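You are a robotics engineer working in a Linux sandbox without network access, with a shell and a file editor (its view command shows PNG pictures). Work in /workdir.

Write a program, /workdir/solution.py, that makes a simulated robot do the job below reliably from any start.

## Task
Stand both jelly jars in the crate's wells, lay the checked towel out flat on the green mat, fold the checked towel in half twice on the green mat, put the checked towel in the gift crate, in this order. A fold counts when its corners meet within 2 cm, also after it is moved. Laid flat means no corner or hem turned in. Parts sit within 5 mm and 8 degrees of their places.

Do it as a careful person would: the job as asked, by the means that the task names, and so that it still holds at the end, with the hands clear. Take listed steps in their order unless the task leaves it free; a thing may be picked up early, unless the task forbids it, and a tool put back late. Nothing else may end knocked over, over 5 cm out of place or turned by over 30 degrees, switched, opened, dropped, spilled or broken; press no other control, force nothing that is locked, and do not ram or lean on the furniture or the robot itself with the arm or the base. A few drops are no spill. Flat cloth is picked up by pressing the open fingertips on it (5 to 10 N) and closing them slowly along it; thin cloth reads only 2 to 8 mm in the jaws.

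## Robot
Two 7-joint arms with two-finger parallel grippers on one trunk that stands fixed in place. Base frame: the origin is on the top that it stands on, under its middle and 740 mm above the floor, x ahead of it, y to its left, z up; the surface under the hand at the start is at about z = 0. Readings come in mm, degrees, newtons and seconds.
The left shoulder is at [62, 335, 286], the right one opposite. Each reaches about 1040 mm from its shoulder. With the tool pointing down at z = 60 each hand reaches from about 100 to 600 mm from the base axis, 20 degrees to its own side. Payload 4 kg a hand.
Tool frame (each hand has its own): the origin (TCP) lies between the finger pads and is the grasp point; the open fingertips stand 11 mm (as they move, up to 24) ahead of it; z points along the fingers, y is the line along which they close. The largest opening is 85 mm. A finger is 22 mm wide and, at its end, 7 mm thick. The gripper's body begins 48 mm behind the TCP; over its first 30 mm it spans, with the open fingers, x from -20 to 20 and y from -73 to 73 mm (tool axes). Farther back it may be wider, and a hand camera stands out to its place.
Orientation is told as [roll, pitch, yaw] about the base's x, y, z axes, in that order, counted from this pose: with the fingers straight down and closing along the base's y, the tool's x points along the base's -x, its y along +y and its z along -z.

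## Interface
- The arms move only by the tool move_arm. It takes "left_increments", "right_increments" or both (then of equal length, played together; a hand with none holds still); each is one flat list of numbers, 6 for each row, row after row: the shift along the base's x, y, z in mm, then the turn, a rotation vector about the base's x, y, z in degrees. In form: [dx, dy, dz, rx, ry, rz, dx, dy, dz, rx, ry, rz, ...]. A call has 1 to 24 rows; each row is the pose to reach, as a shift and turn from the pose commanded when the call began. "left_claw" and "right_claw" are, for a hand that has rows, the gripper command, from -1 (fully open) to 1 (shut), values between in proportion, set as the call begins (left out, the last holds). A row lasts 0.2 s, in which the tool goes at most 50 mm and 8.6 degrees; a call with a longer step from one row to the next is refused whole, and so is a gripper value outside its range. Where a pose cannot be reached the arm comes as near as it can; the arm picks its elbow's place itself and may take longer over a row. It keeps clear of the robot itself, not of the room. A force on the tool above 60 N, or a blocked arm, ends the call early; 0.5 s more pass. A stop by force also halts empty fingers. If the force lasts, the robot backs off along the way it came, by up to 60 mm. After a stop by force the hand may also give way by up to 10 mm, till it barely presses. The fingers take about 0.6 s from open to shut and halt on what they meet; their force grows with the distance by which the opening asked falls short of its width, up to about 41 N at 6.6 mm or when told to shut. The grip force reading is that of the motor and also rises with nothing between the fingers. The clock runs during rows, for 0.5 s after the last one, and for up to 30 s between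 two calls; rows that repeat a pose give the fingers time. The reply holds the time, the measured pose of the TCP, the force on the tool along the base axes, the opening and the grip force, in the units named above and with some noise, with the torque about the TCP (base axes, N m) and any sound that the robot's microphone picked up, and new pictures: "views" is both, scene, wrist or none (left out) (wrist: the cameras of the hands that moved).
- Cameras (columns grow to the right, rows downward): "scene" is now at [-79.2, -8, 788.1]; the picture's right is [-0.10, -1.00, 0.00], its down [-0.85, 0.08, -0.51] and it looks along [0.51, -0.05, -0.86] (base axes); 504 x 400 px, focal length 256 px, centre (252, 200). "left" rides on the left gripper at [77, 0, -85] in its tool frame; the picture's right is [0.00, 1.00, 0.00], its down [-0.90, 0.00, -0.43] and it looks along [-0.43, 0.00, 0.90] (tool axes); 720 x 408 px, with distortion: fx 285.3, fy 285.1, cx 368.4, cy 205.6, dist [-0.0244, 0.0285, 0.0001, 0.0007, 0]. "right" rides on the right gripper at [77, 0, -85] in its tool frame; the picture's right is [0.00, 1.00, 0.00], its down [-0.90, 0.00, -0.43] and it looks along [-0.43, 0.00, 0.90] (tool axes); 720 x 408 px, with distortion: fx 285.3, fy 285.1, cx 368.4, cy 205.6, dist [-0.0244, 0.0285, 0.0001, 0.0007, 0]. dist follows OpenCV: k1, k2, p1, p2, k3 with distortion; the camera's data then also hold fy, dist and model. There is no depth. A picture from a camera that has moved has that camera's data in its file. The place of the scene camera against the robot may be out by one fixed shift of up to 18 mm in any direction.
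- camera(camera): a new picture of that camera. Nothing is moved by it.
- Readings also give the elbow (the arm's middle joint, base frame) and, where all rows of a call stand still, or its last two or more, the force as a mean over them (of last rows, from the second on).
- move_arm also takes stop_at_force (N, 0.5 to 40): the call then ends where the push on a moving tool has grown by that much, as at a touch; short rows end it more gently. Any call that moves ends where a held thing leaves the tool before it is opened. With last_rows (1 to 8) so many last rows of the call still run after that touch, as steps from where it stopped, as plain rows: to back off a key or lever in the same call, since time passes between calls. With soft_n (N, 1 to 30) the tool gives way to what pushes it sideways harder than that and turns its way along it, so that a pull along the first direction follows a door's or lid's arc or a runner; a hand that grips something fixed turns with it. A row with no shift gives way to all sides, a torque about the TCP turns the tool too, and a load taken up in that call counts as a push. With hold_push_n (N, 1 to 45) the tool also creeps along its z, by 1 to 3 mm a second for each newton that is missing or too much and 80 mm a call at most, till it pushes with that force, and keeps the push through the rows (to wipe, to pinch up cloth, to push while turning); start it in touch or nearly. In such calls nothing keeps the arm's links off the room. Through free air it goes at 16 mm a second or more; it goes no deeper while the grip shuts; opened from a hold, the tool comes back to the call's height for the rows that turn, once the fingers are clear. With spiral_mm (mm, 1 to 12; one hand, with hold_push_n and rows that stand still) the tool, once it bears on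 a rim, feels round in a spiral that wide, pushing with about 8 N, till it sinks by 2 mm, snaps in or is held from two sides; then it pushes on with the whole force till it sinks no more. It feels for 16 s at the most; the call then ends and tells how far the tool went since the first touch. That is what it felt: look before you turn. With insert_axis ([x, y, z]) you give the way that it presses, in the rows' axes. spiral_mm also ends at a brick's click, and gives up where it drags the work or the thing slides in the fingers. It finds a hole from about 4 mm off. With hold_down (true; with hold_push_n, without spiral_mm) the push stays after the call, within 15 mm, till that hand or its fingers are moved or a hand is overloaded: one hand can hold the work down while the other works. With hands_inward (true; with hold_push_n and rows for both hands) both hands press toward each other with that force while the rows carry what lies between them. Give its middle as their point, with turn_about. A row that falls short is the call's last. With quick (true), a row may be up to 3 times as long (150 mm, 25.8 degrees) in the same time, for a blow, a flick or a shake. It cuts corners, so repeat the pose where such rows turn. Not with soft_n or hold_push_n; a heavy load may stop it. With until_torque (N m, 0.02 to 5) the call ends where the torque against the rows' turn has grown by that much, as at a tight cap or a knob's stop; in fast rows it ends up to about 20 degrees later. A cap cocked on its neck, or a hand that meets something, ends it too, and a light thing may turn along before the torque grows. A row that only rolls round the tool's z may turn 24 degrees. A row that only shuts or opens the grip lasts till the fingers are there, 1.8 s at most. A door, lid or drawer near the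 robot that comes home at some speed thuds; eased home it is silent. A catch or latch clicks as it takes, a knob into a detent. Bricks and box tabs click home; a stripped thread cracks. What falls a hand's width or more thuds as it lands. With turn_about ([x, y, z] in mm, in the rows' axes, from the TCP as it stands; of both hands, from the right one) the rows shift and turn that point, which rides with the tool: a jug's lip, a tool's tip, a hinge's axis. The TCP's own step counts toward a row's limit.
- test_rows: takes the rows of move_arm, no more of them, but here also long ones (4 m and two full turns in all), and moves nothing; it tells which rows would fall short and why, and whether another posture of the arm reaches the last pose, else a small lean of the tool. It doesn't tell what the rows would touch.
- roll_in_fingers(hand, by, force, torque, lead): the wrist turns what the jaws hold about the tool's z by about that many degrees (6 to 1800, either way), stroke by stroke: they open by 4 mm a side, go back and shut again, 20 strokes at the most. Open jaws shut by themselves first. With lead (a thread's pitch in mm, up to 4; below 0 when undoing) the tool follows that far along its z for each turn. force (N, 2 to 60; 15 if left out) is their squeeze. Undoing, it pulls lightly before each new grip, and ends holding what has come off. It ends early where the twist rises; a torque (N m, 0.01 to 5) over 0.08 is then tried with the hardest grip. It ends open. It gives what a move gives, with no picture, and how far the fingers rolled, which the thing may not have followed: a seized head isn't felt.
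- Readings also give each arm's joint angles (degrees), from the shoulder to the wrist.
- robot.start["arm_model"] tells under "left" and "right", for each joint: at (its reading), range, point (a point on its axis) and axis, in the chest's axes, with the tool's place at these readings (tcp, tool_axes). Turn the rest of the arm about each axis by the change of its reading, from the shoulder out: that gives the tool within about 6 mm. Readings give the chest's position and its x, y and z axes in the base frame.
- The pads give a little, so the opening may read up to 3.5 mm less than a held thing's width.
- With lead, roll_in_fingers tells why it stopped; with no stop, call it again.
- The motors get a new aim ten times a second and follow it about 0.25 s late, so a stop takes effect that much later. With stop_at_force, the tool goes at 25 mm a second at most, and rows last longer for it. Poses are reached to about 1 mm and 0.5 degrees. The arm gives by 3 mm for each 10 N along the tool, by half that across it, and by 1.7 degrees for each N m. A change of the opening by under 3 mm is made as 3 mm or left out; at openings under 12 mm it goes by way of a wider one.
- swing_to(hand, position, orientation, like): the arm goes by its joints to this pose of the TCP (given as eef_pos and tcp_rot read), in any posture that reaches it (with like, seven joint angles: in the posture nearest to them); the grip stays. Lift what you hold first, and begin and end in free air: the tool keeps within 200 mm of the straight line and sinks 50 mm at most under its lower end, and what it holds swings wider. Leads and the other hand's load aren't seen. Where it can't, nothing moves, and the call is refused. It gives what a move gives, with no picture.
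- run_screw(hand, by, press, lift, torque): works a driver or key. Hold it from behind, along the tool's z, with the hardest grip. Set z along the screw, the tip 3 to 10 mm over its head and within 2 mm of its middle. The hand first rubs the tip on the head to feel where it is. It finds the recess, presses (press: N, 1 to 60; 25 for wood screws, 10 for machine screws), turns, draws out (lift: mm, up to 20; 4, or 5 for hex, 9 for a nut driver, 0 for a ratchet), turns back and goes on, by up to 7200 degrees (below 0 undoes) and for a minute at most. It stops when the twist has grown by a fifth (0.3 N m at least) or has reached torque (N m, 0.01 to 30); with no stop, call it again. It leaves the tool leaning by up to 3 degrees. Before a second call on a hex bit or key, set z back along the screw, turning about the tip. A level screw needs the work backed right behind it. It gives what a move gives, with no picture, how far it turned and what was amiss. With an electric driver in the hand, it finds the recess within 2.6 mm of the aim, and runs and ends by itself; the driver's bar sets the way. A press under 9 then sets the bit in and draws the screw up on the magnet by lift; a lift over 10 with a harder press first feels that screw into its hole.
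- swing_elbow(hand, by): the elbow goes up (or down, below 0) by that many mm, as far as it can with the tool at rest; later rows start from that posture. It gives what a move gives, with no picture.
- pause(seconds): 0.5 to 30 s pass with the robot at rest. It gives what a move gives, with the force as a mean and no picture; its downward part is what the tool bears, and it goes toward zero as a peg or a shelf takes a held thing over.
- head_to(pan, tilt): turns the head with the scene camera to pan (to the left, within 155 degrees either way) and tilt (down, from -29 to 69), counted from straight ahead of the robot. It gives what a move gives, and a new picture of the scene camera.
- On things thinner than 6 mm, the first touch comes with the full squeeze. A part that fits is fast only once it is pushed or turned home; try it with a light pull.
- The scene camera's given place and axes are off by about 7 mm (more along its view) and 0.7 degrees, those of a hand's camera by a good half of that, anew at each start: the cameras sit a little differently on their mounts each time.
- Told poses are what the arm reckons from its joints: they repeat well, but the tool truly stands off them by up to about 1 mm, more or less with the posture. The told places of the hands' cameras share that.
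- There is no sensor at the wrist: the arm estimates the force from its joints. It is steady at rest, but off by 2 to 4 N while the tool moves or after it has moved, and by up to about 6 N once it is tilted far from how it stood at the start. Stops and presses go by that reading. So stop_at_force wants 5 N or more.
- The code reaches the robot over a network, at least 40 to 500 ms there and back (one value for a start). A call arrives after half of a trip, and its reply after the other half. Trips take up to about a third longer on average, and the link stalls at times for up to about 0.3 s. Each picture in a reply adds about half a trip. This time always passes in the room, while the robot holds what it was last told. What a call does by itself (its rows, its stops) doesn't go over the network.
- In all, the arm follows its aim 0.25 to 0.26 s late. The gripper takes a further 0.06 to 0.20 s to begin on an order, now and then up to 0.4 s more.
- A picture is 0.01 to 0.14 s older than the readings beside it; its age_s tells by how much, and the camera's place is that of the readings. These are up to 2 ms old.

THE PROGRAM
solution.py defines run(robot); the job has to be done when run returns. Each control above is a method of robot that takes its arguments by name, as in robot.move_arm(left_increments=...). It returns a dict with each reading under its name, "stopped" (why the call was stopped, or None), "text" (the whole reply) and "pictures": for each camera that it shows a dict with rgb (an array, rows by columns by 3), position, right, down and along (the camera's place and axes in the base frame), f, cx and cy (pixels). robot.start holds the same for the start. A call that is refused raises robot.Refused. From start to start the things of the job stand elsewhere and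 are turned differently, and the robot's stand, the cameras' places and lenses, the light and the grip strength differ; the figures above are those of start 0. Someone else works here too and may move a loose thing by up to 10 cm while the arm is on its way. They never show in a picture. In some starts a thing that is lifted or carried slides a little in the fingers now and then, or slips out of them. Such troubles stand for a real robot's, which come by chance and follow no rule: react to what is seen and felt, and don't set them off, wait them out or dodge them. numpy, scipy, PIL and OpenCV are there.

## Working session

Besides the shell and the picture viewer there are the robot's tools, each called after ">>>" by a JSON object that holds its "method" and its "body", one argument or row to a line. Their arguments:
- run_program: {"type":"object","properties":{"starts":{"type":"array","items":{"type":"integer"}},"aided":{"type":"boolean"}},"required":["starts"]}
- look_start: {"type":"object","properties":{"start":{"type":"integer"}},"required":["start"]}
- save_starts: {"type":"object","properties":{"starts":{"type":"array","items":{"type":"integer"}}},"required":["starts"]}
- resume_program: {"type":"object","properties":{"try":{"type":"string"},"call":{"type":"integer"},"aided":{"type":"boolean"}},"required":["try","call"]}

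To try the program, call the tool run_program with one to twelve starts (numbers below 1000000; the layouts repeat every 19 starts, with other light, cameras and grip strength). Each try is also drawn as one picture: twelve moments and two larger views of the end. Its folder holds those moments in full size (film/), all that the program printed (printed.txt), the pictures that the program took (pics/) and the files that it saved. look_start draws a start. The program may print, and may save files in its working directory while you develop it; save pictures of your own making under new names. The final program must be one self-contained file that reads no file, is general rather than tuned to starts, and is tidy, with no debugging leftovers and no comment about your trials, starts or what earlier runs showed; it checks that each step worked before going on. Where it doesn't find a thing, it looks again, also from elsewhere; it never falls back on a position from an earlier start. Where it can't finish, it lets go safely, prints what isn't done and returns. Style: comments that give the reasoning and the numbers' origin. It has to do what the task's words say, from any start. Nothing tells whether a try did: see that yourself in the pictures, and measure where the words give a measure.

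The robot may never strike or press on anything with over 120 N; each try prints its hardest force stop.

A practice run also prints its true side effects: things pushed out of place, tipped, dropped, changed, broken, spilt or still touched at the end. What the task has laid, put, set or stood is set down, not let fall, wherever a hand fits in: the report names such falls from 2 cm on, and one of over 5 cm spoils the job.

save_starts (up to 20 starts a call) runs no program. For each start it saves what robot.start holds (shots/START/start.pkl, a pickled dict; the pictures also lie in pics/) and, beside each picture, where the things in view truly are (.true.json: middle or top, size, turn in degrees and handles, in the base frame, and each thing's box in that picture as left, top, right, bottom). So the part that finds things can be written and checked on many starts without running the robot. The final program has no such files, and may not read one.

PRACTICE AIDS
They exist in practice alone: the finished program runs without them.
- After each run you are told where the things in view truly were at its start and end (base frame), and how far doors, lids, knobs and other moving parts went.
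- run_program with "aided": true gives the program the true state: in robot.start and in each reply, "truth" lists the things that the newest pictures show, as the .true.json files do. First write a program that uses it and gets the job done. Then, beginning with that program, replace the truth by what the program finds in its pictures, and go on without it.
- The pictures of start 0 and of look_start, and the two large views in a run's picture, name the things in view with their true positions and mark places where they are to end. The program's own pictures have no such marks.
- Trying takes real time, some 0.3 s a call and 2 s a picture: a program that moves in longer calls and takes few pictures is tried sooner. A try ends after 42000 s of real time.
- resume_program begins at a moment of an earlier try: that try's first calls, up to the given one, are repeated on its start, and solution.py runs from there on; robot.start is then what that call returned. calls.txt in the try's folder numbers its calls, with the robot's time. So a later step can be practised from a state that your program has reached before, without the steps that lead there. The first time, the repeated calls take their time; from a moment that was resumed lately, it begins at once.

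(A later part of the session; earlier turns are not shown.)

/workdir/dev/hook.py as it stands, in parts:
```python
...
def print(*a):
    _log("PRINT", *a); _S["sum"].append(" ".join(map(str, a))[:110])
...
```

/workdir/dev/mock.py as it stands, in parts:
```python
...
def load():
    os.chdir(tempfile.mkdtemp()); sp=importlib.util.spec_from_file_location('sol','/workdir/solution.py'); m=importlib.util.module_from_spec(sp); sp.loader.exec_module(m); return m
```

>>> {"method": "run_program", "body": {
  "starts": [0,1,2,3,4,6,7,8,10,11,14,16],
  "aided": true
}}

```text
start 0: the program ran to its end; ended at 451 s after 187 calls; force stops 0; side effects: none; picture: runs/035_start0/film.png
truly, at the start (base frame, mm): cactus jelly jar middle [569.0, 264.0, 41.0], turned -40.0 degrees; cactus jelly jar middle [441.0, 357.0, 41.0], turned 64.0 degrees; checked towel middle [578.0, -309.0, 25.0], its own corners [[684.0, -408.0, 25.0], [593.0, -399.0, 1.0], [488.0, -209.0, 1.0], [617.0, -369.0, 46.0]], 19% lying open; green mat top [285.0, -220.0, 2.0], turned 90.0 degrees; gift crate top [269.0, 185.0, 5.0], turned 90.0 degrees; gift crate middle [303.0, 185.0, 20.0], turned 90.0 degrees
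truly, at the end (base frame, mm): cactus jelly jar middle [439.0, 119.0, 46.0], turned -33.0 degrees; cactus jelly jar middle [439.0, 252.0, 46.0], turned 60.0 degrees; checked towel middle [320.0, -204.0, 4.0], its own corners [[457.0, -418.0, 11.0], [195.0, -399.0, 3.0], [181.0, 4.0, 16.0], [418.0, -24.0, 5.0]], 94% lying open; green mat top [285.0, -220.0, 2.0], turned 90.0 degrees; gift crate top [269.0, 185.0, 5.0], turned 90.0 degrees; gift crate middle [303.0, 185.0, 20.0], turned 90.0 degrees
k0 page 11 | 0.19 | 0.32 | 0.43 | 0.44 | Trying the towel again: the end of the lay is out of reach | 0.38 | 0.54 | Trying the towel again: stopped in row 2 (right hand): the held thing left the tool; the commanded pose is now | 0.51 | 0.30 | 0.55 | 0.90 | Trying the towel again: stopped in row 15 (right hand): the held thing left the tool; the commanded pose is no | Not done: the towel does not lie flat | sim 450s wall 3731s

start 1: the program ran to its end; ended at 447 s after 181 calls; force stops 0; side effects: none; picture: runs/035_start1/film.png
truly, at the start (base frame, mm): cactus jelly jar middle [537.0, 324.0, 41.0], turned -132.0 degrees; cactus jelly jar middle [447.0, 370.0, 41.0], turned 177.0 degrees; checked towel middle [593.0, -257.0, 26.0], its own corners [[711.0, -332.0, 23.0], [637.0, -345.0, 1.0], [519.0, -190.0, 2.0], [674.0, -308.0, 37.0]], 19% lying open; green mat top [285.0, -220.0, 2.0], turned 90.0 degrees; gift crate top [269.0, 185.0, 5.0], turned 90.0 degrees; gift crate middle [303.0, 185.0, 20.0], turned 90.0 degrees
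truly, at the end (base frame, mm): cactus jelly jar middle [439.0, 118.0, 46.0], turned -130.0 degrees; cactus jelly jar middle [440.0, 252.0, 46.0], turned 171.0 degrees; checked towel middle [314.0, -216.0, 4.0], its own corners [[445.0, -6.0, 3.0], [193.0, -3.0, 3.0], [166.0, -418.0, 5.0], [449.0, -427.0, 3.0]], 96% lying open; green mat top [285.0, -220.0, 2.0], turned 90.0 degrees; gift crate top [269.0, 185.0, 5.0], turned 90.0 degrees; gift crate middle [303.0, 185.0, 20.0], turned 90.0 degrees
k1 page 3 | 0.18 | 0.56 | Trying the towel again: the fingers shut on nothing | 0.55 | Trying the towel again: the fingers shut on nothing | 0.54 | 0.39 | 0.25 | 0.48 | Trying the towel again: stopped in row 8 (left hand): the held thing left the tool; the commanded pose is now  | 0.31 | 0.97 | 0.96 | Trying the towel again: stopped in row 2 (left hand): the held thing left the tool; the commanded pose is now  | Not done: the towel does not lie flat | sim 447s wall 3578s

start 2: the program ran to its end; ended at 385 s after 186 calls; force stops 0; side effects: none; picture: runs/035_start2/film.png
truly, at the start (base frame, mm): cactus jelly jar middle [558.0, 366.0, 41.0], turned 148.0 degrees; cactus jelly jar middle [370.0, 410.0, 41.0], turned -112.0 degrees; checked towel middle [608.0, -293.0, 25.0], its own corners [[690.0, -415.0, 14.0], [601.0, -389.0, 12.0], [572.0, -209.0, 4.0], [649.0, -346.0, 46.0]], 19% lying open; green mat top [285.0, -220.0, 2.0], turned 90.0 degrees; gift crate top [269.0, 185.0, 5.0], turned 90.0 degrees; gift crate middle [303.0, 185.0, 20.0], turned 90.0 degrees
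truly, at the end (base frame, mm): cactus jelly jar middle [439.0, 119.0, 46.0], turned 144.0 degrees; cactus jelly jar middle [439.0, 253.0, 46.0], turned -124.0 degrees; checked towel middle [406.0, -179.0, 5.0], its own corners [[193.0, -45.0, 4.0], [223.0, -311.0, 5.0], [601.0, -328.0, 1.0], [598.0, -53.0, 9.0]], 88% lying open; green mat top [285.0, -220.0, 2.0], turned 90.0 degrees; gift crate top [269.0, 185.0, 5.0], turned 90.0 degrees; gift crate middle [303.0, 185.0, 20.0], turned 90.0 degrees
k2 page 11 | 0.18 | Trying the towel again: the end of the lay is out of reach | 0.29 | 0.50 | 0.91 | Trying the towel again: stopped in row 16 (right hand): the held thing left the tool; the commanded pose is no | 0.97 | Trying the towel again: stopped in row 2 (left hand): the held thing left the tool; the commanded pose is now  | 0.96 | Trying the towel again: the fingers shut on nothing | 0.96 | 0.88 | Trying the towel again: stopped in row 2 (left hand): the held thing left the tool; the commanded pose is now  | 0.89 | Trying the towel again: stopped in row 2 (left hand): the held thing left the tool; the commanded pose is now  | 0.88 | Trying the towel again: the fingers shut on nothing | Not done: the towel does not lie flat | sim 385s wall 3004s

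start 3: the program ran to its end; ended at 359 s after 163 calls; force stops 0; side effects: none; picture: runs/035_start3/film.png
truly, at the start (base frame, mm): cactus jelly jar middle [414.0, 348.0, 41.0], turned -21.0 degrees; cactus jelly jar middle [305.0, 411.0, 41.0], turned -103.0 degrees; checked towel middle [564.0, -214.0, 24.0], its own corners [[678.0, -309.0, 15.0], [581.0, -306.0, 11.0], [468.0, -123.0, 3.0], [620.0, -260.0, 58.0]], 20% lying open; green mat top [285.0, -220.0, 2.0], turned 90.0 degrees; gift crate top [269.0, 185.0, 5.0], turned 90.0 degrees; gift crate middle [303.0, 185.0, 20.0], turned 90.0 degrees
truly, at the end (base frame, mm): cactus jelly jar middle [439.0, 120.0, 46.0], turned -23.0 degrees; cactus jelly jar middle [439.0, 254.0, 46.0], turned -121.0 degrees; checked towel middle [189.0, -236.0, 12.0], its own corners [[162.0, -409.0, 62.0], [151.0, -427.0, 3.0], [323.0, -86.0, 3.0], [159.0, -21.0, 19.0]], 39% lying open; green mat top [285.0, -220.0, 2.0], turned 90.0 degrees; gift crate top [269.0, 185.0, 5.0], turned 90.0 degrees; gift crate middle [303.0, 185.0, 20.0], turned 90.0 degrees
k3 page 3 | 0.20 | 0.50 | 0.91 | Trying the towel again: the fingers shut on nothing | 0.91 | Trying the towel again: stopped in row 4 (left hand): the held thing left the tool; the commanded pose is now  | 0.85 | Trying the towel again: the end of the lay is out of reach | 0.24 | Trying the towel again: the left hand fell short | Backing off: the left hand fell short | 0.34 | 0.41 | Trying the towel again: stopped in row 2 (right hand): the held thing left the tool; the commanded pose is now | 0.41 | Trying the towel again: the left hand fell short | 0.41 | Trying the towel again: the left hand fell short | Not done: the towel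 does not lie flat | sim 359s wall 2851s

start 4: the program ran to its end; ended at 392 s after 178 calls; force stops 0; side effects: none; picture: runs/035_start4/film.png
truly, at the start (base frame, mm): cactus jelly jar middle [558.0, 291.0, 41.0], turned 145.0 degrees; cactus jelly jar middle [402.0, 381.0, 41.0], turned -11.0 degrees; checked towel middle [635.0, -311.0, 22.0], its own corners [[726.0, -433.0, 18.0], [639.0, -435.0, 1.0], [592.0, -214.0, 1.0], [697.0, -307.0, 3.0]], 21% lying open; green mat top [285.0, -270.0, 2.0], turned 90.0 degrees; gift crate top [269.0, 135.0, 5.0], turned 90.0 degrees; gift crate middle [303.0, 135.0, 20.0], turned 90.0 degrees
truly, at the end (base frame, mm): cactus jelly jar middle [441.0, 69.0, 46.0], turned 149.0 degrees; cactus jelly jar middle [440.0, 202.0, 46.0], turned -19.0 degrees; checked towel middle [242.0, -290.0, 10.0], its own corners [[349.0, -197.0, 6.0], [257.0, -107.0, 3.0], [371.0, -431.0, 18.0], [244.0, -480.0, 3.0]], 47% lying open; green mat top [285.0, -270.0, 2.0], turned 90.0 degrees; gift crate top [269.0, 135.0, 5.0], turned 90.0 degrees; gift crate middle [303.0, 135.0, 20.0], turned 90.0 degrees
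k4 page 11 | 0.20 | Trying the towel again: the end of the lay is out of reach | 0.26 | 0.48 | 0.92 | Trying the towel again: stopped in row 2 (right hand): the held thing left the tool; the commanded pose is now | 0.88 | 0.75 | 0.49 | 0.62 | 0.39 | Trying the towel again: the left hand fell short | 0.38 | Not done: the towel does not lie flat | sim 392s wall 3472s

start 6: the program ran to its end; ended at 81 s after 37 calls; force stops 0; side effects: none; picture: runs/035_start6/film.png
truly, at the start (base frame, mm): cactus jelly jar middle [602.0, 305.0, 41.0], turned 139.0 degrees; cactus jelly jar middle [216.0, 349.0, 41.0], turned 72.0 degrees; checked towel middle [526.0, -273.0, 22.0], its own corners [[584.0, -413.0, 12.0], [505.0, -369.0, 3.0], [470.0, -180.0, 3.0], [581.0, -290.0, 43.0]], 22% lying open; green mat top [285.0, -220.0, 2.0], turned 90.0 degrees; gift crate top [269.0, 185.0, 5.0], turned 90.0 degrees; gift crate middle [303.0, 185.0, 20.0], turned 90.0 degrees
truly, at the end (base frame, mm): cactus jelly jar middle [437.0, 118.0, 46.0], turned 145.0 degrees; cactus jelly jar middle [160.0, 346.0, 41.0], turned 70.0 degrees; checked towel middle [526.0, -273.0, 22.0], its own corners [[584.0, -413.0, 12.0], [505.0, -369.0, 3.0], [470.0, -180.0, 3.0], [581.0, -290.0, 43.0]], 22% lying open; green mat top [285.0, -220.0, 2.0], turned 90.0 degrees; gift crate top [269.0, 185.0, 5.0], turned 90.0 degrees; gift crate middle [303.0, 185.0, 20.0], turned 90.0 degrees; press lid middle [348.0, 565.0, 21.0], turned 90.0 degrees; press lever middle [190.0, 530.0, 25.0], turned 180.0 degrees
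k6 page 3 | Trying a jar again: a jar is out of reach | Trying a jar again: a jar is out of reach | Trying a jar again: a jar is out of reach | Trying a jar again: a jar is out of reach | Trying a jar again: a jar is out of reach | Trying a jar again: a jar is out of reach | Not done: a jar is not in its well | sim 81s wall 260s

start 7: the program ran to its end; ended at 410 s after 177 calls; force stops 0; side effects: gift towel is still touched; picture: runs/035_start7/film.png
truly, at the start (base frame, mm): cactus jelly jar middle [473.0, 343.0, 41.0], turned 130.0 degrees; cactus jelly jar middle [281.0, 343.0, 41.0], turned -121.0 degrees; checked towel middle [612.0, -312.0, 19.0], its own corners [[735.0, -411.0, 16.0], [636.0, -414.0, 5.0], [522.0, -248.0, 1.0], [665.0, -242.0, 24.0]], 22% lying open; green mat top [285.0, -270.0, 2.0], turned 90.0 degrees; gift crate top [269.0, 135.0, 5.0], turned 90.0 degrees; gift crate middle [303.0, 135.0, 20.0], turned 90.0 degrees
truly, at the end (base frame, mm): cactus jelly jar middle [439.0, 68.0, 46.0], turned 129.0 degrees; cactus jelly jar middle [441.0, 203.0, 46.0], turned -124.0 degrees; checked towel middle [216.0, -232.0, 34.0], its own corners [[226.0, -391.0, 7.0], [254.0, -431.0, 3.0], [358.0, -54.0, 4.0], [141.0, -24.0, 130.0]], 65% lying open; green mat top [285.0, -270.0, 2.0], turned 90.0 degrees; gift crate top [269.0, 135.0, 5.0], turned 90.0 degrees; gift crate middle [303.0, 135.0, 20.0], turned 90.0 degrees
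k7 page 11 | 0.23 | 0.36 | 0.54 | 0.44 | Trying the towel again: the end of the lay is out of reach | 0.22 | 0.39 | 0.54 | 0.61 | 0.40 | Trying the towel again: stopped in row 7 (right hand): the arm was blocked (forearm on the robot's body); the  | 0.39 | Not done: the towel does not lie flat | sim 410s wall 3659s

start 8: the program ran to its end; ended at 425 s after 186 calls; force stops 0; side effects: none; picture: runs/035_start8/film.png
truly, at the start (base frame, mm): cactus jelly jar middle [602.0, 107.0, 41.0], turned -107.0 degrees; cactus jelly jar middle [385.0, 293.0, 41.0], turned -155.0 degrees; checked towel middle [609.0, -328.0, 17.0], its own corners [[696.0, -443.0, 1.0], [609.0, -446.0, 1.0], [575.0, -245.0, 1.0], [663.0, -223.0, 1.0]], 29% lying open; green mat top [285.0, -320.0, 2.0], turned 90.0 degrees; gift crate top [269.0, 85.0, 5.0], turned 90.0 degrees; gift crate middle [303.0, 85.0, 20.0], turned 90.0 degrees
truly, at the end (base frame, mm): cactus jelly jar middle [440.0, 18.0, 46.0], turned -85.0 degrees; cactus jelly jar middle [440.0, 152.0, 46.0], turned -148.0 degrees; checked towel middle [385.0, -284.0, 5.0], its own corners [[185.0, -165.0, 3.0], [213.0, -420.0, 3.0], [577.0, -416.0, 11.0], [591.0, -158.0, 1.0]], 86% lying open; green mat top [285.0, -320.0, 2.0], turned 90.0 degrees; gift crate top [269.0, 85.0, 5.0], turned 90.0 degrees
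k8 page 3 | 0.28 | 0.57 | Trying the towel again: the end of the lay is out of reach | 0.27 | 0.48 | Trying the towel again: stopped in row 2 (left hand): the held thing left the tool; the commanded pose is now  | 0.43 | 0.67 | 0.88 | Trying the towel again: stopped in row 2 (left hand): the held thing left the tool; the commanded pose is now  | 0.87 | Trying the towel again: stopped in row 2 (right hand): the held thing left the tool; the commanded pose is now | 0.87 | Trying the towel again: the left hand fell short | 0.87 | Trying the towel again: stopped in row 2 (right hand): the held thing left the tool; the commanded pose is now | Not done: the towel does not lie flat | sim 424s wall 3108s

start 10: the program ran to its end; ended at 394 s after 175 calls; force stops 0; side effects: none; picture: runs/035_start10/film.png
truly, at the start (base frame, mm): cactus jelly jar middle [503.0, 331.0, 41.0], turned -52.0 degrees; cactus jelly jar middle [343.0, 267.0, 41.0], turned 154.0 degrees; checked towel middle [579.0, -367.0, 21.0], its own corners [[683.0, -474.0, 15.0], [629.0, -474.0, 19.0], [497.0, -275.0, 1.0], [633.0, -388.0, 48.0]], 23% lying open; green mat top [285.0, -320.0, 2.0], turned 90.0 degrees; gift crate top [269.0, 85.0, 5.0], turned 90.0 degrees; gift crate middle [303.0, 85.0, 20.0], turned 90.0 degrees
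truly, at the end (base frame, mm): cactus jelly jar middle [442.0, 154.0, 46.0], turned -53.0 degrees; cactus jelly jar middle [439.0, 21.0, 46.0], turned 168.0 degrees; checked towel middle [425.0, -336.0, 13.0], its own corners [[283.0, -202.0, 3.0], [549.0, -164.0, 1.0], [431.0, -419.0, 4.0], [285.0, -374.0, 3.0]], 58% lying open; green mat top [285.0, -320.0, 2.0], turned 90.0 degrees; gift crate top [269.0, 85.0, 5.0], turned 90.0 degrees; gift crate middle [303.0, 85.0, 20.0], turned 90.0 degrees
k10 page 11 | 0.22 | Trying the towel again: stopped in row 2 (right hand): the held thing left the tool; the commanded pose is now | 0.22 | Trying the towel again: stopped in row 2 (right hand): the held thing left the tool; the commanded pose is now | 0.20 | 0.42 | 0.72 | 0.68 | 0.49 | 0.82 | 0.57 | Trying the towel again: the fingers shut on nothing | 0.55 | Not done: the towel does not lie flat | sim 394s wall 3506s

start 11: the program ran to its end; ended at 431 s after 188 calls; force stops 0; side effects: none; picture: runs/035_start11/film.png
truly, at the start (base frame, mm): cactus jelly jar middle [503.0, 233.0, 41.0], turned 82.0 degrees; cactus jelly jar middle [267.0, 314.0, 41.0], turned -141.0 degrees; checked towel middle [531.0, -277.0, 20.0], its own corners [[663.0, -339.0, 12.0], [572.0, -373.0, 1.0], [395.0, -270.0, 3.0], [617.0, -300.0, 25.0]], 23% lying open; green mat top [235.0, -270.0, 2.0], turned 90.0 degrees; gift crate top [219.0, 135.0, 5.0], turned 90.0 degrees; gift crate middle [253.0, 135.0, 20.0], turned 90.0 degrees
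truly, at the end (base frame, mm): cactus jelly jar middle [388.0, 70.0, 46.0], turned 96.0 degrees; cactus jelly jar middle [388.0, 203.0, 46.0], turned -136.0 degrees; checked towel middle [214.0, -109.0, 17.0], its own corners [[158.0, -9.0, 3.0], [400.0, -62.0, 3.0], [151.0, -229.0, 11.0], [140.0, -225.0, 3.0]], 33% lying open; green mat top [235.0, -270.0, 2.0], turned 90.0 degrees; gift crate top [219.0, 135.0, 5.0], turned 90.0 degrees; gift crate middle [253.0, 135.0, 20.0], turned 90.0 degrees
k11 page 3 | 0.23 | 0.32 | 0.47 | 0.60 | 0.83 | 0.45 | 0.69 | 0.85 | Trying the towel again: stopped in row 16 (left hand): the held thing left the tool; the commanded pose is now | 0.88 | Trying the towel again: stopped in row 2 (right hand): the held thing left the tool; the commanded pose is now | 0.88 | Not done: the towel does not lie flat | sim 431s wall 3698s

start 14: the program ran to its end; ended at 134 s after 61 calls; force stops 0; side effects: gift towel is still touched; picture: runs/035_start14/film.png
truly, at the start (base frame, mm): cactus jelly jar middle [352.0, 363.0, 41.0], turned 134.0 degrees; cactus jelly jar middle [241.0, 369.0, 41.0], turned 99.0 degrees; checked towel middle [567.0, -307.0, 21.0], its own corners [[688.0, -391.0, 6.0], [610.0, -407.0, 1.0], [472.0, -226.0, 1.0], [613.0, -372.0, 38.0]], 21% lying open; green mat top [235.0, -270.0, 2.0], turned 90.0 degrees; gift crate top [219.0, 135.0, 5.0], turned 90.0 degrees; gift crate middle [253.0, 135.0, 20.0], turned 90.0 degrees
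truly, at the end (base frame, mm): cactus jelly jar middle [391.0, 69.0, 46.0], turned 129.0 degrees; cactus jelly jar middle [391.0, 203.0, 46.0], turned 88.0 degrees; checked towel middle [204.0, -242.0, 16.0], its own corners [[271.0, -354.0, 3.0], [129.0, -316.0, 3.0], [158.0, -99.0, 3.0], [154.0, -310.0, 40.0]], 29% lying open; green mat top [235.0, -270.0, 2.0], turned 90.0 degrees; gift crate top [219.0, 135.0, 5.0], turned 90.0 degrees; gift crate middle [253.0, 135.0, 20.0], turned 90.0 degrees
k14 page 11 | 0.21 | Trying the towel again: the left hand fell short | Backing off: the left hand fell short | Not done: no camera can be brought over the towel | Backing off: the left hand fell short | sim 134s wall 836s

start 16: the program ran to its end; ended at 412 s after 159 calls; force stops 0; side effects: none; picture: runs/035_start16/film.png
truly, at the start (base frame, mm): cactus jelly jar middle [236.0, 285.0, 41.0], turned 85.0 degrees; cactus jelly jar middle [469.0, 362.0, 41.0], turned 150.0 degrees; checked towel middle [536.0, -354.0, 20.0], its own corners [[625.0, -412.0, 1.0], [514.0, -468.0, 1.0], [469.0, -250.0, 1.0], [627.0, -359.0, 1.0]], 22% lying open; green mat top [235.0, -270.0, 2.0], turned 90.0 degrees; gift crate top [219.0, 135.0, 5.0], turned 90.0 degrees; gift crate middle [253.0, 135.0, 20.0], turned 90.0 degrees
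truly, at the end (base frame, mm): cactus jelly jar middle [388.0, 69.0, 46.0], turned 74.0 degrees; cactus jelly jar middle [387.0, 203.0, 46.0], turned 146.0 degrees; checked towel middle [502.0, -255.0, 20.0], its own corners [[502.0, -171.0, 8.0], [476.0, -328.0, 1.0], [452.0, -354.0, 52.0], [457.0, -137.0, 1.0]], 21% lying open; green mat top [235.0, -270.0, 2.0], turned 90.0 degrees; gift crate top [219.0, 135.0, 5.0], turned 90.0 degrees; gift crate middle [253.0, 135.0, 20.0], turned 90.0 degrees
k16 page 3 | 0.20 | Trying the towel again: the end of the lay is out of reach | 0.39 | 0.34 | 0.43 | Trying the towel again: stopped in row 20 (left hand): the arm was blocked (hand on the other arm); the comman | 0.44 | 0.68 | Trying the towel again: stopped in row 2 (right hand): the held thing left the tool; the commanded pose is now | 0.67 | 0.56 | 0.50 | Trying the towel again: the end of the lay is out of reach | 0.24[57,64,159,225] | Trying the towel again: the left hand fell short | Not done: the towel does not lie flat | sim 412s wall 3183s
```

```bash
cd /workdir; cat > dev/lays.py <<'EOF'
import sys,re
# one line per lay
for run in sys.argv[1:]:
    print(run); cur=None; out=[]
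    for l in open(f'/workdir/runs/{run}/log.txt'):
        l=re.sub(' +',' ',l.rstrip()).replace('[ ','[').replace('.]',']').replace('. ',' ')
        if l.startswith('TOWEL'): cur=[f" {l.split()[1]} a{l.split()[3]}"]; out.append(cur); nf=0
        elif cur is None: continue
        elif l.startswith('NOTE option'):
            if l.endswith('False'): nf+=1
            else: cur.append((f'x{nf} ' if nf else '')+l[12:-5].replace('turn ','t').replace('way ','w').replace('drop ','d').replace('yaws ','').replace('.0 ',' ').replace(', ',','))
        elif l.startswith('NOTE span'): cur.append('sp'+'>'.join(str(round(float(v))) for v in l.split()[2:4]))
        elif l.startswith('PRINT'): cur.append('!'+l[30:].replace('stopped in ','').replace('the held thing left the tool','LEFT')[:34])
        elif re.match(r'\d+ \S*pinch t \S+ (STOP.*?)?[lr]:',l): cur.append('w'+'/'.join(re.findall(r' w(\S+)',l)))
    for c in out: print(' '.join(c))
EOF
python3 dev/lays.py 035_start{0,1,2,3,4,8}; cat > dev/seq.py <<'EOF'
import sys,glob,cv2,numpy as np
rows=[]
for run in sys.argv[1:]:
    ims=[cv2.resize(cv2.imread(f)[60:580,60:610],None,fx=.55,fy=.55,interpolation=cv2.INTER_AREA) for f in sorted(glob.glob(f'/workdir/runs/{run}/t[0-9]*.png'))]
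    for i,im in enumerate(ims): cv2.putText(im,run[9:]+f'.{i+1}',(2,14),0,.5,(255,255,255),2)
    while len(ims)%5: ims.append(ims[0]*0)
    rows+=[np.hstack(ims[i:i+5]) for i in range(0,len(ims),5)]
cv2.imwrite('/workdir/view/a.png',np.vstack(rows))
EOF
python3 dev/seq.py 035_start{0,1,4}
```

```text
035_start0
 34 a0.19 92 [489 -210] 0 [607 -404] 0 t-52 w-1 d400 [196,-21] w2.0/4.7 sp153>276
 49 a0.32 153 [202 -41] 0 [226 -400] 0 t-5 w-1 d297 [199,-16] w10.5/3.1 sp259>438
 64 a0.43 x1 351 [323 -334] 1 [317 -171] 0 t-3 w1 d400 [55,-122] w2.0/2.0 sp168>465
 80 a0.44 328 [234 -110] 1 [469 -342] 0 t-47 w-1 d400 [85,-177] w0.4/2.0 w1.6 sp250>343 !the end of the lay is out of reach
 102 a0.38 175 [595 20] 0 [570 -414] 0 t2 w-1 d297 [156,6] w3.1/2.7 sp334>364
 117 a0.54 751 [303 -407] 1 [274 -49] 0 t-9 w1 d297 [102,-131] w2.0/0.0 !row 2 (right hand): LEFT; the comm
 128 a0.51 666 [304 -402] 1 [277 -179] 0 t-14 w1 d400 [108,-128] w2.3/1.6 sp186>201
 142 a0.30 170 [573 -94] 0.3 [388 22] 0 t-66 w1 d400 [184,-100] w3.9/2.7 sp124>192
 156 a0.55 237 [418 -17] 0 [265 -299] 0 t30 w-1 d400 [42,-87] w2.3/2.3 sp279>318
 170 a0.90 1176 [446 -411] 1 [433 9] 0.6 t-2 w1 d297 [136,-135] w2.3/0.0 w1.2 sp349>370 !row 15 (right hand): LEFT; the com ! not lie flat
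035_start1
 28 a0.18 100 [721 -332] 0 [515 -191] 0 t-70 w-1 d400 [187,-128] w1.9/1.9 sp164>470
 43 a0.56 788 [394 -315] 1 [190 52] 0 t-29 w1 d297 [165,-99] w0.0/2.4 w0.0 !the fingers shut on nothing
 58 a0.55 641 [384 -309] 1 [142 -477] 0 t41 w1 d400 [84,-86] w2.4/0.0 w0.0 !the fingers shut on nothing
 73 a0.54 437 [387 -320] 0.5 [175 -477] 0 t52 w1 d400 [76,-186] w3.6/1.9 sp195>217
 89 a0.39 w5.3
 107 a0.25 131 [499 -172] 0 [171 -170] 0 t85 w-1 d400 [112,-145] w1.7/7.2 sp249>351
 121 a0.48 792 [321 -13] 1 [320 -389] 0 t4 w1 d297 [141,-93] w0.0/2.4 w1.2 sp328>376 !row 8 (left hand): LEFT; the comma
 139 a0.31 209 [191 -54] 0 [200 -475] 0 t-2 w-1 d297 [32,-35] w2.9/2.4 sp332>354
 153 a0.97 1406 [433 11] 1 [441 -423] 1 t-1 w1 d297 [135,-138] w0.0/2.4 w1.7 sp360>383
 171 a0.96 1243 [454 -430] 1 [452 -4] 0.6 t-1 w1 d297 [135,-133] w0.0/2.4 !row 2 (left hand): LEFT; the comma ! not lie flat
035_start2
 28 a0.18 100 [698 -415] 0 [566 -207] 0 t-46 w-1 d400 [173,-151] w2.4/2.4 sp156>361 !the end of the lay is out of reach
 41 a0.29 178 [544 63] 0 [554 -369] 0 t5 w-1 d297 [170,-95] w2.4/2.8 sp377>468
 55 a0.50 x4 435 [371 -326] 1 [190 42] 0 t-24 w1 d297 [184,-110] w2.4/2.0 sp329>365
 76 a0.91 1485 [168 -415] 1 [199 16] 1 t4 w-1 d297 [35,-46] w1.6/0.8 sp358>379 !row 16 (right hand): LEFT; the com
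 93 a0.97 1523 [453 -423] 1 [453 9] 1 t0 w1 d297 [135,-135] w0.0/2.4 !row 2 (left hand): LEFT; the comma
 107 a0.96 1294 [160 -3] 0.8 [170 -427] 0.8 t-1 w-1 d297 [47,-44] w2.4/0.0 w0.0 !the fingers shut on nothing
 125 a0.96 816 [166 -2] 1 [448 0] 0.8 t-90 w1 d436 [226,-45] w2.4/0.0 w2.0 sp212>229
 146 a0.88 1383 [593 -35] 1 [185 -34] 1 t-89 w1 d297 [225,-40] w0.0/2.0 !row 2 (left hand): LEFT; the comma
 159 a0.89 670 [200 -32] 0.7 [563 -37] 0 t-86 w1 d297 [216,-8] w0.0/2.4 !row 2 (left hand): LEFT; the comma
 172 a0.88 916 [192 -42] 1 [212 -322] 0.7 t-6 w-1 d436 [44,-37] w0.0/2.4 w0.0 !the fingers shut on nothing ! not lie flat
035_start3
 30 a0.20 106 [682 -307] 0 [485 -131] 0 t-63 w-1 d400 [153,-132] w2.5/2.5 sp205>467
 45 a0.50 709 [399 -337] 1 [149 -493] 0 t51 w1 d400 [82,-55] w1.9/3.7 sp208>244
 59 a0.91 x2 1198 [139 -50] 1 [179 -336] 1 t-8 w-1 d436 [50,-37] w0.0/2.5 w0.0 !the fingers shut on nothing
 76 a0.91 869 [564 -33] 1 [151 -47] 0.4 t-93 w1 d297 [226,-41] w0.9/2.5 !row 4 (left hand): LEFT; the comma
 90 a0.85 681 [178 -331] 1 [483 -312] 0 t-98 w-1 d400 [140,4] w2.5/2.8 sp278>293 !the end of the lay is out of reach
 105 a0.24 149 [567 3] 0 [511 -366] 0 t-2 w-1 d297 [158,-65] w2.8/7.8 sp298>334 !the left hand fell short !nd fell short
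 122 a0.34 159 [280 -421] 0 [302 -23] 0 t-1 w-1 d297 [160,-9] w3.7/4.3 sp296>350
 137 a0.41 x5 470 [328 -78] 1 [131 -13] 0.5 t-71 w1 d400 [216,-64] w2.5/0.0 !row 2 (right hand): LEFT; the comm
 153 a0.41 611 [324 -82] 1 [247 -281] 0 t29 w1 d400 [119,-122] !the left hand fell short
 158 a0.41 x1 458 [326 -83] 1 [172 -7] 0 t-70 w1 d400 [171,-62] !the left hand fell short ! not lie flat
035_start4
 29 a0.20 85 [735 -433] 0 [559 -316] 0 t-44 w-1 d400 [108,-139] w3.2/2.3 sp128>294 !the end of the lay is out of reach
 42 a0.26 136 [571 37] 0 [551 -303] 0 t12 w-1 d297 [184,-150] w2.0/3.6 sp247>382
 57 a0.48 619 [369 -251] 1 [193 -55] 0 t-31 w1 d400 [220,-87] w2.3/2.0 sp185>207
 71 a0.92 x2 589 [151 -403] 1 [155 -245] 0 t11 w-1 d400 [90,-45] w2.3/0.0 !row 2 (right hand): LEFT; the comm
 84 a0.88 x2 524 [585 -371] 0.9 [578 -210] 0 t-10 w1 d400 [99,-128] w2.0/2.3 sp126>126
 100 a0.75 x6 282 [495 -78] 0 [250 -85] 0 t88 w-1 d400 [161,-169] w4.3/2.9 sp218>228
 120 a0.49 156 [375 -50] 0 [205 -400] 0 t19 w-1 d297 [148,-59] w3.2/3.6 sp292>391
 136 a0.62 724 [377 -403] 1 [247 -78] 0 t-25 w1 d297 [111,-106] w2.3/0.4 w1.3 sp319>352
 156 a0.39 x3 286 [97 -188] 1 [379 -147] 0 t-105 w-1 d400 [132,-152] !the left hand fell short
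 164 a0.38 x1 358 [96 -188] 1 [407 -127] 0 t-107 w-1 d400 [132,-145] w1.6/2.3 sp259>356 ! not lie flat
035_start8
 31 a0.28 118 [704 -443] 0 [488 -243] 0 t-39 w-1 d400 [86,-137] w1.9/4.5 sp200>357
 45 a0.57 x6 264 [317 -168] 0 [379 -457] 0 t-23 w-1 d400 [115,-160] w3.8/2.6 sp235>234 !the end of the lay is out of reach
 67 a0.27 191 [521 -71] 0 [487 -453] 0 t2 w-1 d297 [194,-44] w3.5/1.9 sp292>393
 81 a0.48 x3 392 [296 -91] 1 [300 -371] 0 t2 w1 d400 [127,-70] w0.0/2.9 !row 2 (left hand): LEFT; the comma
 97 a0.43 x2 421 [293 -119] 1 [178 -510] 0 t15 w1 d297 [121,-177] w1.3/2.9 sp327>377
 116 a0.67 1035 [461 -117] 1 [179 -205] 1 t-107 w1 d436 [250,-33] w2.6/0.0 w1.6 sp216>216
 134 a0.88 1259 [592 -154] 1 [176 -136] 1 t-88 w1 d297 [225,-49] w0.0/2.6 !row 2 (left hand): LEFT; the comma
 147 a0.87 x2 370 [185 -149] 0 [561 -146] 0 t-87 w-1 d297 [229,-15] w2.6/0.0 !row 2 (right hand): LEFT; the comm
 160 a0.87 x3 479 [569 -427] 0.6 [188 -391] 0 t-87 w-1 d297 [104,-139] !the left hand fell short
 170 a0.87 x2 523 [569 -427] 0.6 [332 -427] 0 t-85 w-1 d400 [158,-139] w2.6/0.0 w0.0 !row 2 (right hand): LEFT; the comm ! not lie flat
```

View /workdir/view/a.png

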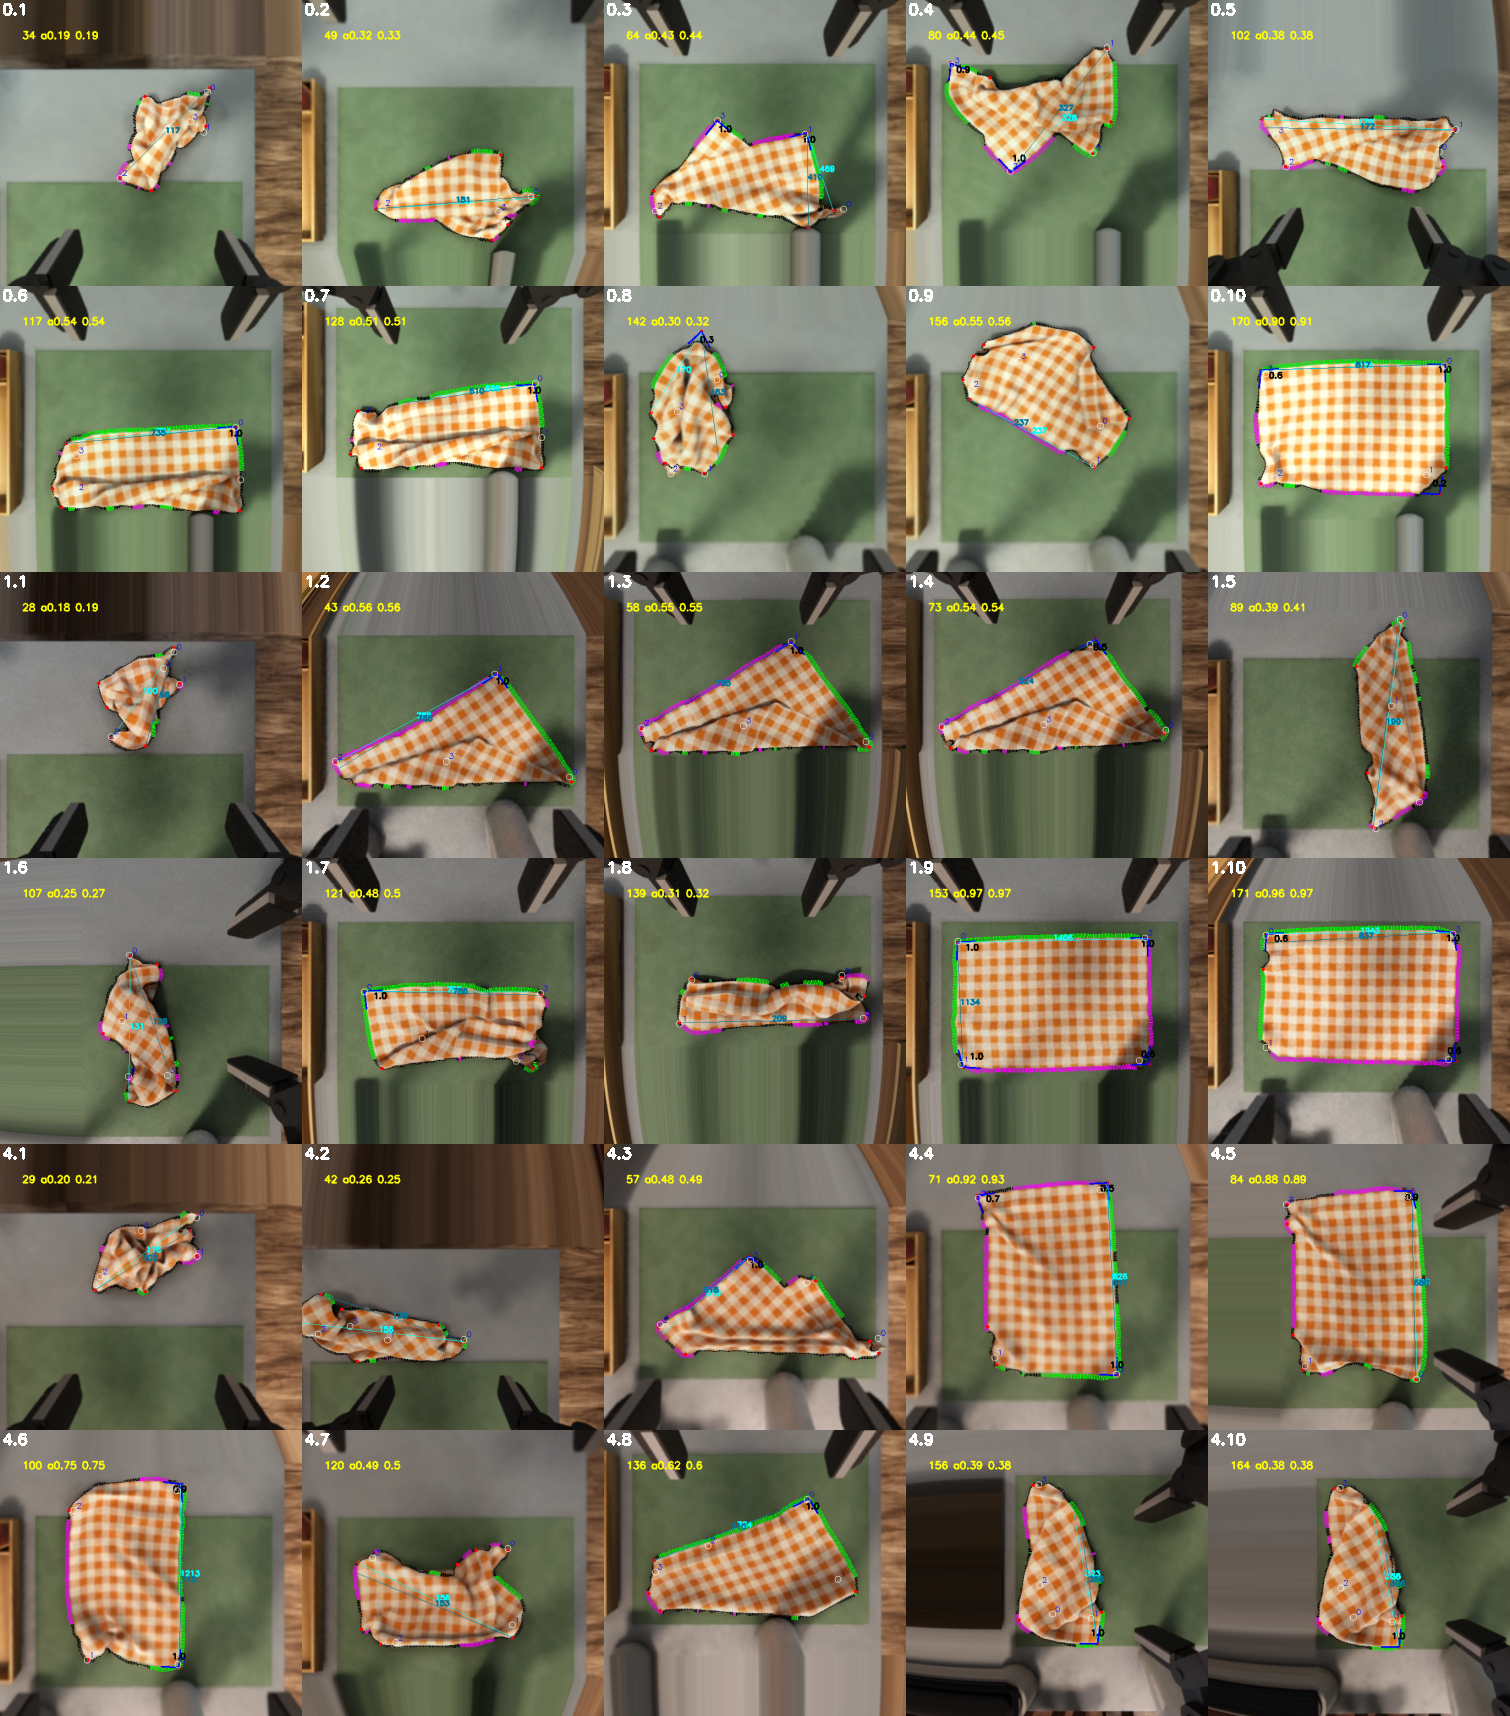

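```bash
cd /workdir; cat runs/035_*/log.txt | grep -A1 "^[0-9]* test.*fall short" | grep -o "\(left\|right\) hand would fall short: rows\? [0-9, -]*(row [0-9]*: [^;]*" | sed 's/would fall short: rows\? [0-9, -]*(row [0-9]*//' | sort | uniq -c | sort -rn | head -12; grep -h -B1 "PRINT.*fell short\|arm was blocked" runs/035_*/log.txt | grep -v "^--\|PRINT" | sed 's/ \+/ /g; s/F\[[^]]*\]//g; s/{[^}]*}//; s/\[ /[/g' | cut -c1-250 | head -24; grep -h -A2 "^[0-9]* test.*fall short" runs/035_start4/log.txt | sed 's/ \+/ /g; s/hand would fall short//; s/another posture of the arm reaches the last pose/OTHER/' | grep -v "^--" | cut -c1-170 | head -30
```

```text
     53 left hand : the arm would meet the other arm
     28 right hand : the arm would meet the other arm
     23 right hand : the arm would meet the robot's body
     14 right hand : joint 6 at its end (1 is at the shoulder)
      2 left hand : the arm would meet the robot's body
      1 right hand : joint 1, 7 at its end (1 is at the shoulder)
 open 0.29 top 52.0 own [[271, -354, 3], [129, -316, 3], [158, -99, 3], [154, -310, 40]] d03 130 d12 219 d01 147 d23 214 dmax 279
45 let_go.try_move t 126.5 l:[183.2 -118.7 69.5 134.5 -0.3 -0.4]  w50.5 q[86 36 18 -14 -16] r:[143.1 -332.8 10.1 -67.9 17.1 -40.6]  w50.8 q[-75 55 -32 19 137]
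61 let_go.try_move t 134.1 l:[182.9 -118.3 92.7 134.5 -0.2 -0.4]  w50.5 q[87 34 18 -13 -17] r:[143.1 -332.8 10.1 -67.9 17.1 -40.6]  w50.8 q[-75 55 -32 19 137]
NOTE option 413 [334. -406.] 0.5 [241. -202.] 0.0 turn 153 way -1 drop 400.0 yaws [76, -252] True
78 lay_out.pinch t 213.1  STOP stopped in row 20 (left hand): the arm was blocked (hand on l:[377.6 -83.5 193.7 86.4 3.5 12. ]  w31.7 q[36 29 -13 -5 47] r:[319.1 -251.2 234. -119.7 7.2 5.1]  w44.9 q[-12 7 -36 6 34]
157 lay_out.pinch t 409.0  l:[545.6 -134.3 37.9 143.1 -0.1 0.2]  w44.0 q[46 63 8 -8 -2] r:[502.7 -371.7 49.6 -27.3 0. 0.4]  w44.4 q[-175 -37 -160 -16 176]
114 spread.lay_out t 265.9 l:[294.4 -46.1 99.2 156.2 -0.3 0.3]  w3.1 q[49 31 -11 8 -42] r:[301.6 -376.7 107.5 -67.5 7.7 -17.1]  w7.1 q[-175 -25 -132 -30 175]
115 let_go.try_move t 266.7 l:[294.4 -46. 77.9 156.2 -0.2 0.3]  w3.1 q[50 33 -11 9 -42] r:[301.9 -375.1 100.4 -67.5 8. -16.7]  w7.1 q[-174 -26 -133 -31 175]
155 lay_out.pinch t 345.9  l:[308.8 -74.6 149.5 116.9 -0.1 -0. ]  w32.5 q[34 35 -37 23 -15] r:[228.9 -263.4 144.4 -114.8 11.9 17.2]  w44.3 q[10 14 -28 14 16]
161 lay_out.pinch t 356.7  l:[175.8 -24.8 72.6 176.6 0.1 4.9]  w44.3 q[72 24 2 -6 -61] r:[290.3 -111. 64.6 -58.6 -1.5 -3.3]  w31.6 q[17 25 -31 27 50]
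161 lay_out.pinch t 357.7  l:[207.9 -74.8 175.4 119.2 -0.2 -0.1]  w32.4 q[45 27 -35 18 -26] r:[335.9 -151.3 158.8 -135.1 -0. -7.2]  w43.6 q[-9 14 -42 5 9]
160 lay_out.pinch t 367.7  l:[446.5 -33.6 6.8 100.6 0. -0.1]  w43.9 q[32 49 -17 19 21] r:[103.5 -57.2 7. -194.2 -0.2 0.3]  w43.9 q[-61 -43 -121 -67 -20]
161 lay_out.pinch t 369.6  STOP stopped in row 7 (right hand): the arm was blocked (forearm l:[437.2 -35.2 1.1 100.7 -0. -0. ]  w43.9 q[33 49 -17 19 20] r:[104.6 -45.3 3.6 -194.3 0. 0.1]  w43.9 q[-62 -45 -121 -68 -20]
165 lay_out.pinch t 384.4  l:[240.3 -332. 153.8 101.9 -1.4 7. ]  w44.8 q[81 53 19 -17 11] r:[538.4 -407.7 148.6 -134.7 0.1 -1.9]  w32.0 q[-40 42 -52 33 27]
72 test left : row 5, 6 (row 5: the arm would meet the other arm; short by 23.0 mm and 2.0 degrees; OTHER)
right : row 6 (row 6: the arm would meet the other arm; short by 13.0 mm and
NOTE option 826 [ 151. -403.] 1.0 [ 589. -380.] 0.5 turn -94 way -1 drop 297.0 yaws [135, -132] False
73 test left : row 5, 6 (row 5: the arm would meet the other arm; short by 60.0 mm and 5.0 degrees; OTHER)
NOTE option 617 [ 151. -403.] 1.0 [ 561. -380.] 0.0 turn -96 way -1 drop 297.0 yaws [135, -155] False
74 test every row is in reach
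85 test left : row 6 (row 6: the arm would meet the other arm; short by 67.0 mm and 5.0 degrees; OTHER)
NOTE option 683 [ 585. -371.] 0.9 [ 159. -383.] 0.0 turn -91 way -1 drop 297.0 yaws [134, -128] False
86 test left : row 6 (row 6: the arm would meet the other arm; short by 66.0 mm and 4.0 degrees; OTHER)
NOTE option 680 [ 585. -371.] 0.9 [ 156. -381.] 0.0 turn -92 way -1 drop 297.0 yaws [121, -128] False
87 test every row is in reach
101 test left : row 5, 6, 7 (row 5: the arm would meet the other arm; short by 43.0 mm and 3.0 degrees; OTHER)
NOTE option 1213 [ 137. -328.] 1.0 [ 553. -333.] 0.9 turn -90 way -1 drop 297.0 yaws [132, -137] False
102 test left : row 5, 6, 7 (row 5: the arm would meet the other arm; short by 55.0 mm and 5.0 degrees; OTHER)
NOTE option 715 [ 137. -328.] 1.0 [ 528. -337.] 0.0 turn -92 way -1 drop 297.0 yaws [132, -166] False
103 test left : row 5, 6, 7, 8 (row 5: the arm would meet the other arm; short by 39.0 mm and 3.0 degrees; OTHER)
NOTE option 520 [ 137. -328.] 1.0 [ 561. -286.] 0.0 turn -93 way -1 drop 297.0 yaws [132, -98] False
104 test left : row 6, 7, 8, 9 (row 6: the arm would meet the other arm; short by 6.0 mm and 0.0 degrees; OTHER)
NOTE option 433 [ 553. -333.] 0.9 [ 138. -279.] 0.0 turn -87 way -1 drop 297.0 yaws [84, -137] False
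105 test left : row 6, 7 (row 6: the arm would meet the other arm; short by 17.0 mm and 6.0 degrees; OTHER)
NOTE option 433 [ 553. -333.] 0.9 [ 138. -279.] 0.0 turn -87 way -1 drop 297.0 yaws [264, -137] False
106 test left : row 5, 6, 7 (row 5: the arm would meet the other arm; short by 42.0 mm and 3.0 degrees; OTHER)
NOTE option 392 [ 137. -328.] 1.0 [ 561. -254.] 0.0 turn -97 way -1 drop 297.0 yaws [132, -89] False
107 test every row is in reach
157 test left : row 14 (row 14: the arm would meet the other arm; short by 24.0 mm and 6.0 degrees; OTHER)
right : row 10, 11, 12, 13, 14 (row 10: the arm would meet the robot's body; 
NOTE option 323 [ 97. -188.] 1.0 [ 405. -131.] 0.0 turn 74 way 1 drop 400.0 yaws [33, -228] False
158 test left : row 4 (row 4: the arm would meet the other arm; short by 134.0 mm and 12.0 degrees; OTHER)
NOTE option 323 [ 97. -188.] 1.0 [ 405. -131.] 0.0 turn -106 way -1 drop 400.0 yaws [132, -147] False
159 test left : row 14 (row 14: the arm would meet the other arm; short by 27.0 mm and 7.0 degrees; OTHER)
```

```bash
cd /workdir; cat dev/kin.py; python3 - <<'EOF'
import pickle,numpy as np
s=pickle.load(open('/workdir/shots/0/start.pkl','rb'))
m=s['arm_model']
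for h in ('left','right'):
    print(h,{k:v for k,v in m[h].items() if k!='joints'} if isinstance(m[h],dict) else '')
    for j in (m[h]['joints'] if 'joints' in m[h] else m[h]): print('  ',j)
EOF
```

```text
import pickle, numpy as np
from scipy.spatial.transform import Rotation as Rot
s=pickle.load(open('/workdir/shots/0/start.pkl','rb')); AM=s['arm_model']; CH=np.array([0,0,285.7])
def fk(h,q):
    m=AM[h]; R=np.eye(3); t=np.zeros(3); pts=[]; axs=[]
    for p,a,q0,qi in zip(m['point'],m['axis'],m['at'],q):
        p=np.array(p)+CH; a=np.array(a)/np.linalg.norm(a)
        pts.append(R@p+t); axs.append(R@a)
        Q=Rot.from_rotvec(a*np.radians(qi-q0)).as_matrix()
        t=R@(p-Q@p)+t; R=R@Q
    return R@(np.array(m['tcp'])+CH)+t, R@np.array(m['tool_axes']).T, np.array(pts), np.array(axs)
def ik(h,p,R,q,it=60):
    q=np.array(q,float); lo,hi=np.array(AM[h]['range']).T
    for _ in range(it):
        P,Q,pts,axs=fk(h,q)
        e=np.r_[p-P,200*Rot.from_matrix(R@Q.T).as_rotvec()]
        if np.linalg.norm(e)<0.3: break
        J=np.vstack([np.cross(axs,P-pts).T,200*axs.T])
        free=np.ones(7,bool)
        for k in range(3):
            Jf=J*free
            dq=Jf.T@np.linalg.solve(Jf@Jf.T+25*np.eye(6),e)
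            bad=((q>=hi-1e-6)&(dq>0))|((q<=lo+1e-6)&(dq<0))
            if not bad.any(): break
            free&=~bad
        dq=np.degrees(dq); dq*=min(1,10/max(1e-9,np.abs(dq).max()))
        q=np.clip(q+dq,lo,hi)
    return q,np.linalg.norm(e)
if __name__=='__main__':
    for h,q in(('left',[6.2,18.3,-18.6,87.0,-4.6,98.6,155.1]),('right',[-78.4,17.8,-136.7,78.0,48.3,85.2,132.4]),('right',[-25.3,64.5,-67.2,106.7,69.5,62.6,168.7])):
        P,Q,pts,_=fk(h,q); print(P.round(1),pts.round(0).tolist(), np.linalg.norm(np.diff(pts,axis=0),axis=1).round(0))
left {'at': [25.11, 13.34, -18.42, 85.86, 4.21, 81.47, 136.32], 'range': [[-175.0, 175.0], [-126.0, 126.0], [-175.0, 175.0], [2.0, 145.0], [-175.0, 175.0], [-117.0, 117.0], [-175.0, 175.0]], 'point': [[60.0, 330.0, -128.3], [62.3, 334.9, 0.0], [108.9, 320.0, 204.7], [148.6, 294.8, 409.9], [293.3, 147.8, 379.5], [368.9, 75.3, 363.8], [368.8, 75.1, 196.3]], 'axis': [[0.0, 0.0, -1.0], [0.4243, 0.9055, 0.0], [0.209, -0.0979, 0.973], [0.681, 0.7287, -0.0729], [0.7151, -0.6831, -0.1482], [0.6907, 0.7231, -0.0003], [-0.0001, -0.0003, -1.0]], 'slides': [False, False, False, False, False, False, False], 'tcp': [368.8, 75.0, 54.3], 'tool_axes': [[-1.0, 0.0002, 0.0001], [0.0002, 1.0, -0.0003], [-0.0001, -0.0003, -1.0]]}
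   at
   range
   point
   axis
   slides
   tcp
   tool_axes
right {'at': [-31.17, 39.61, -62.98, 81.19, 35.17, 80.27, 147.97], 'range': [[-175.0, 175.0], [-126.0, 126.0], [-175.0, 175.0], [2.0, 145.0], [-175.0, 175.0], [-117.0, 117.0], [-175.0, 175.0]], 'point': [[60.0, -330.0, -128.3], [57.2, -334.6, 0.0], [168.7, -409.5, 162.1], [281.2, -474.1, 327.8], [453.0, -360.2, 296.4], [541.4, -304.6, 278.6], [541.4, -304.4, 111.1]], 'axis': [[0.0, 0.0, 1.0], [0.5176, 0.8557, 0.0], [-0.5455, 0.3299, -0.7705], [-0.3521, 0.744, 0.5679], [-0.8351, -0.5237, 0.1683], [-0.5312, 0.8472, 0.0001], [-0.0006, -0.0004, 1.0]], 'slides': [False, False, False, False, False, False, False], 'tcp': [541.5, -304.4, -30.9], 'tool_axes': [[-1.0, -0.001, -0.0006], [-0.001, 1.0, 0.0004], [0.0006, 0.0004, -1.0]]}
   at
   range
   point
   axis
   slides
   tcp
   tool_axes
```

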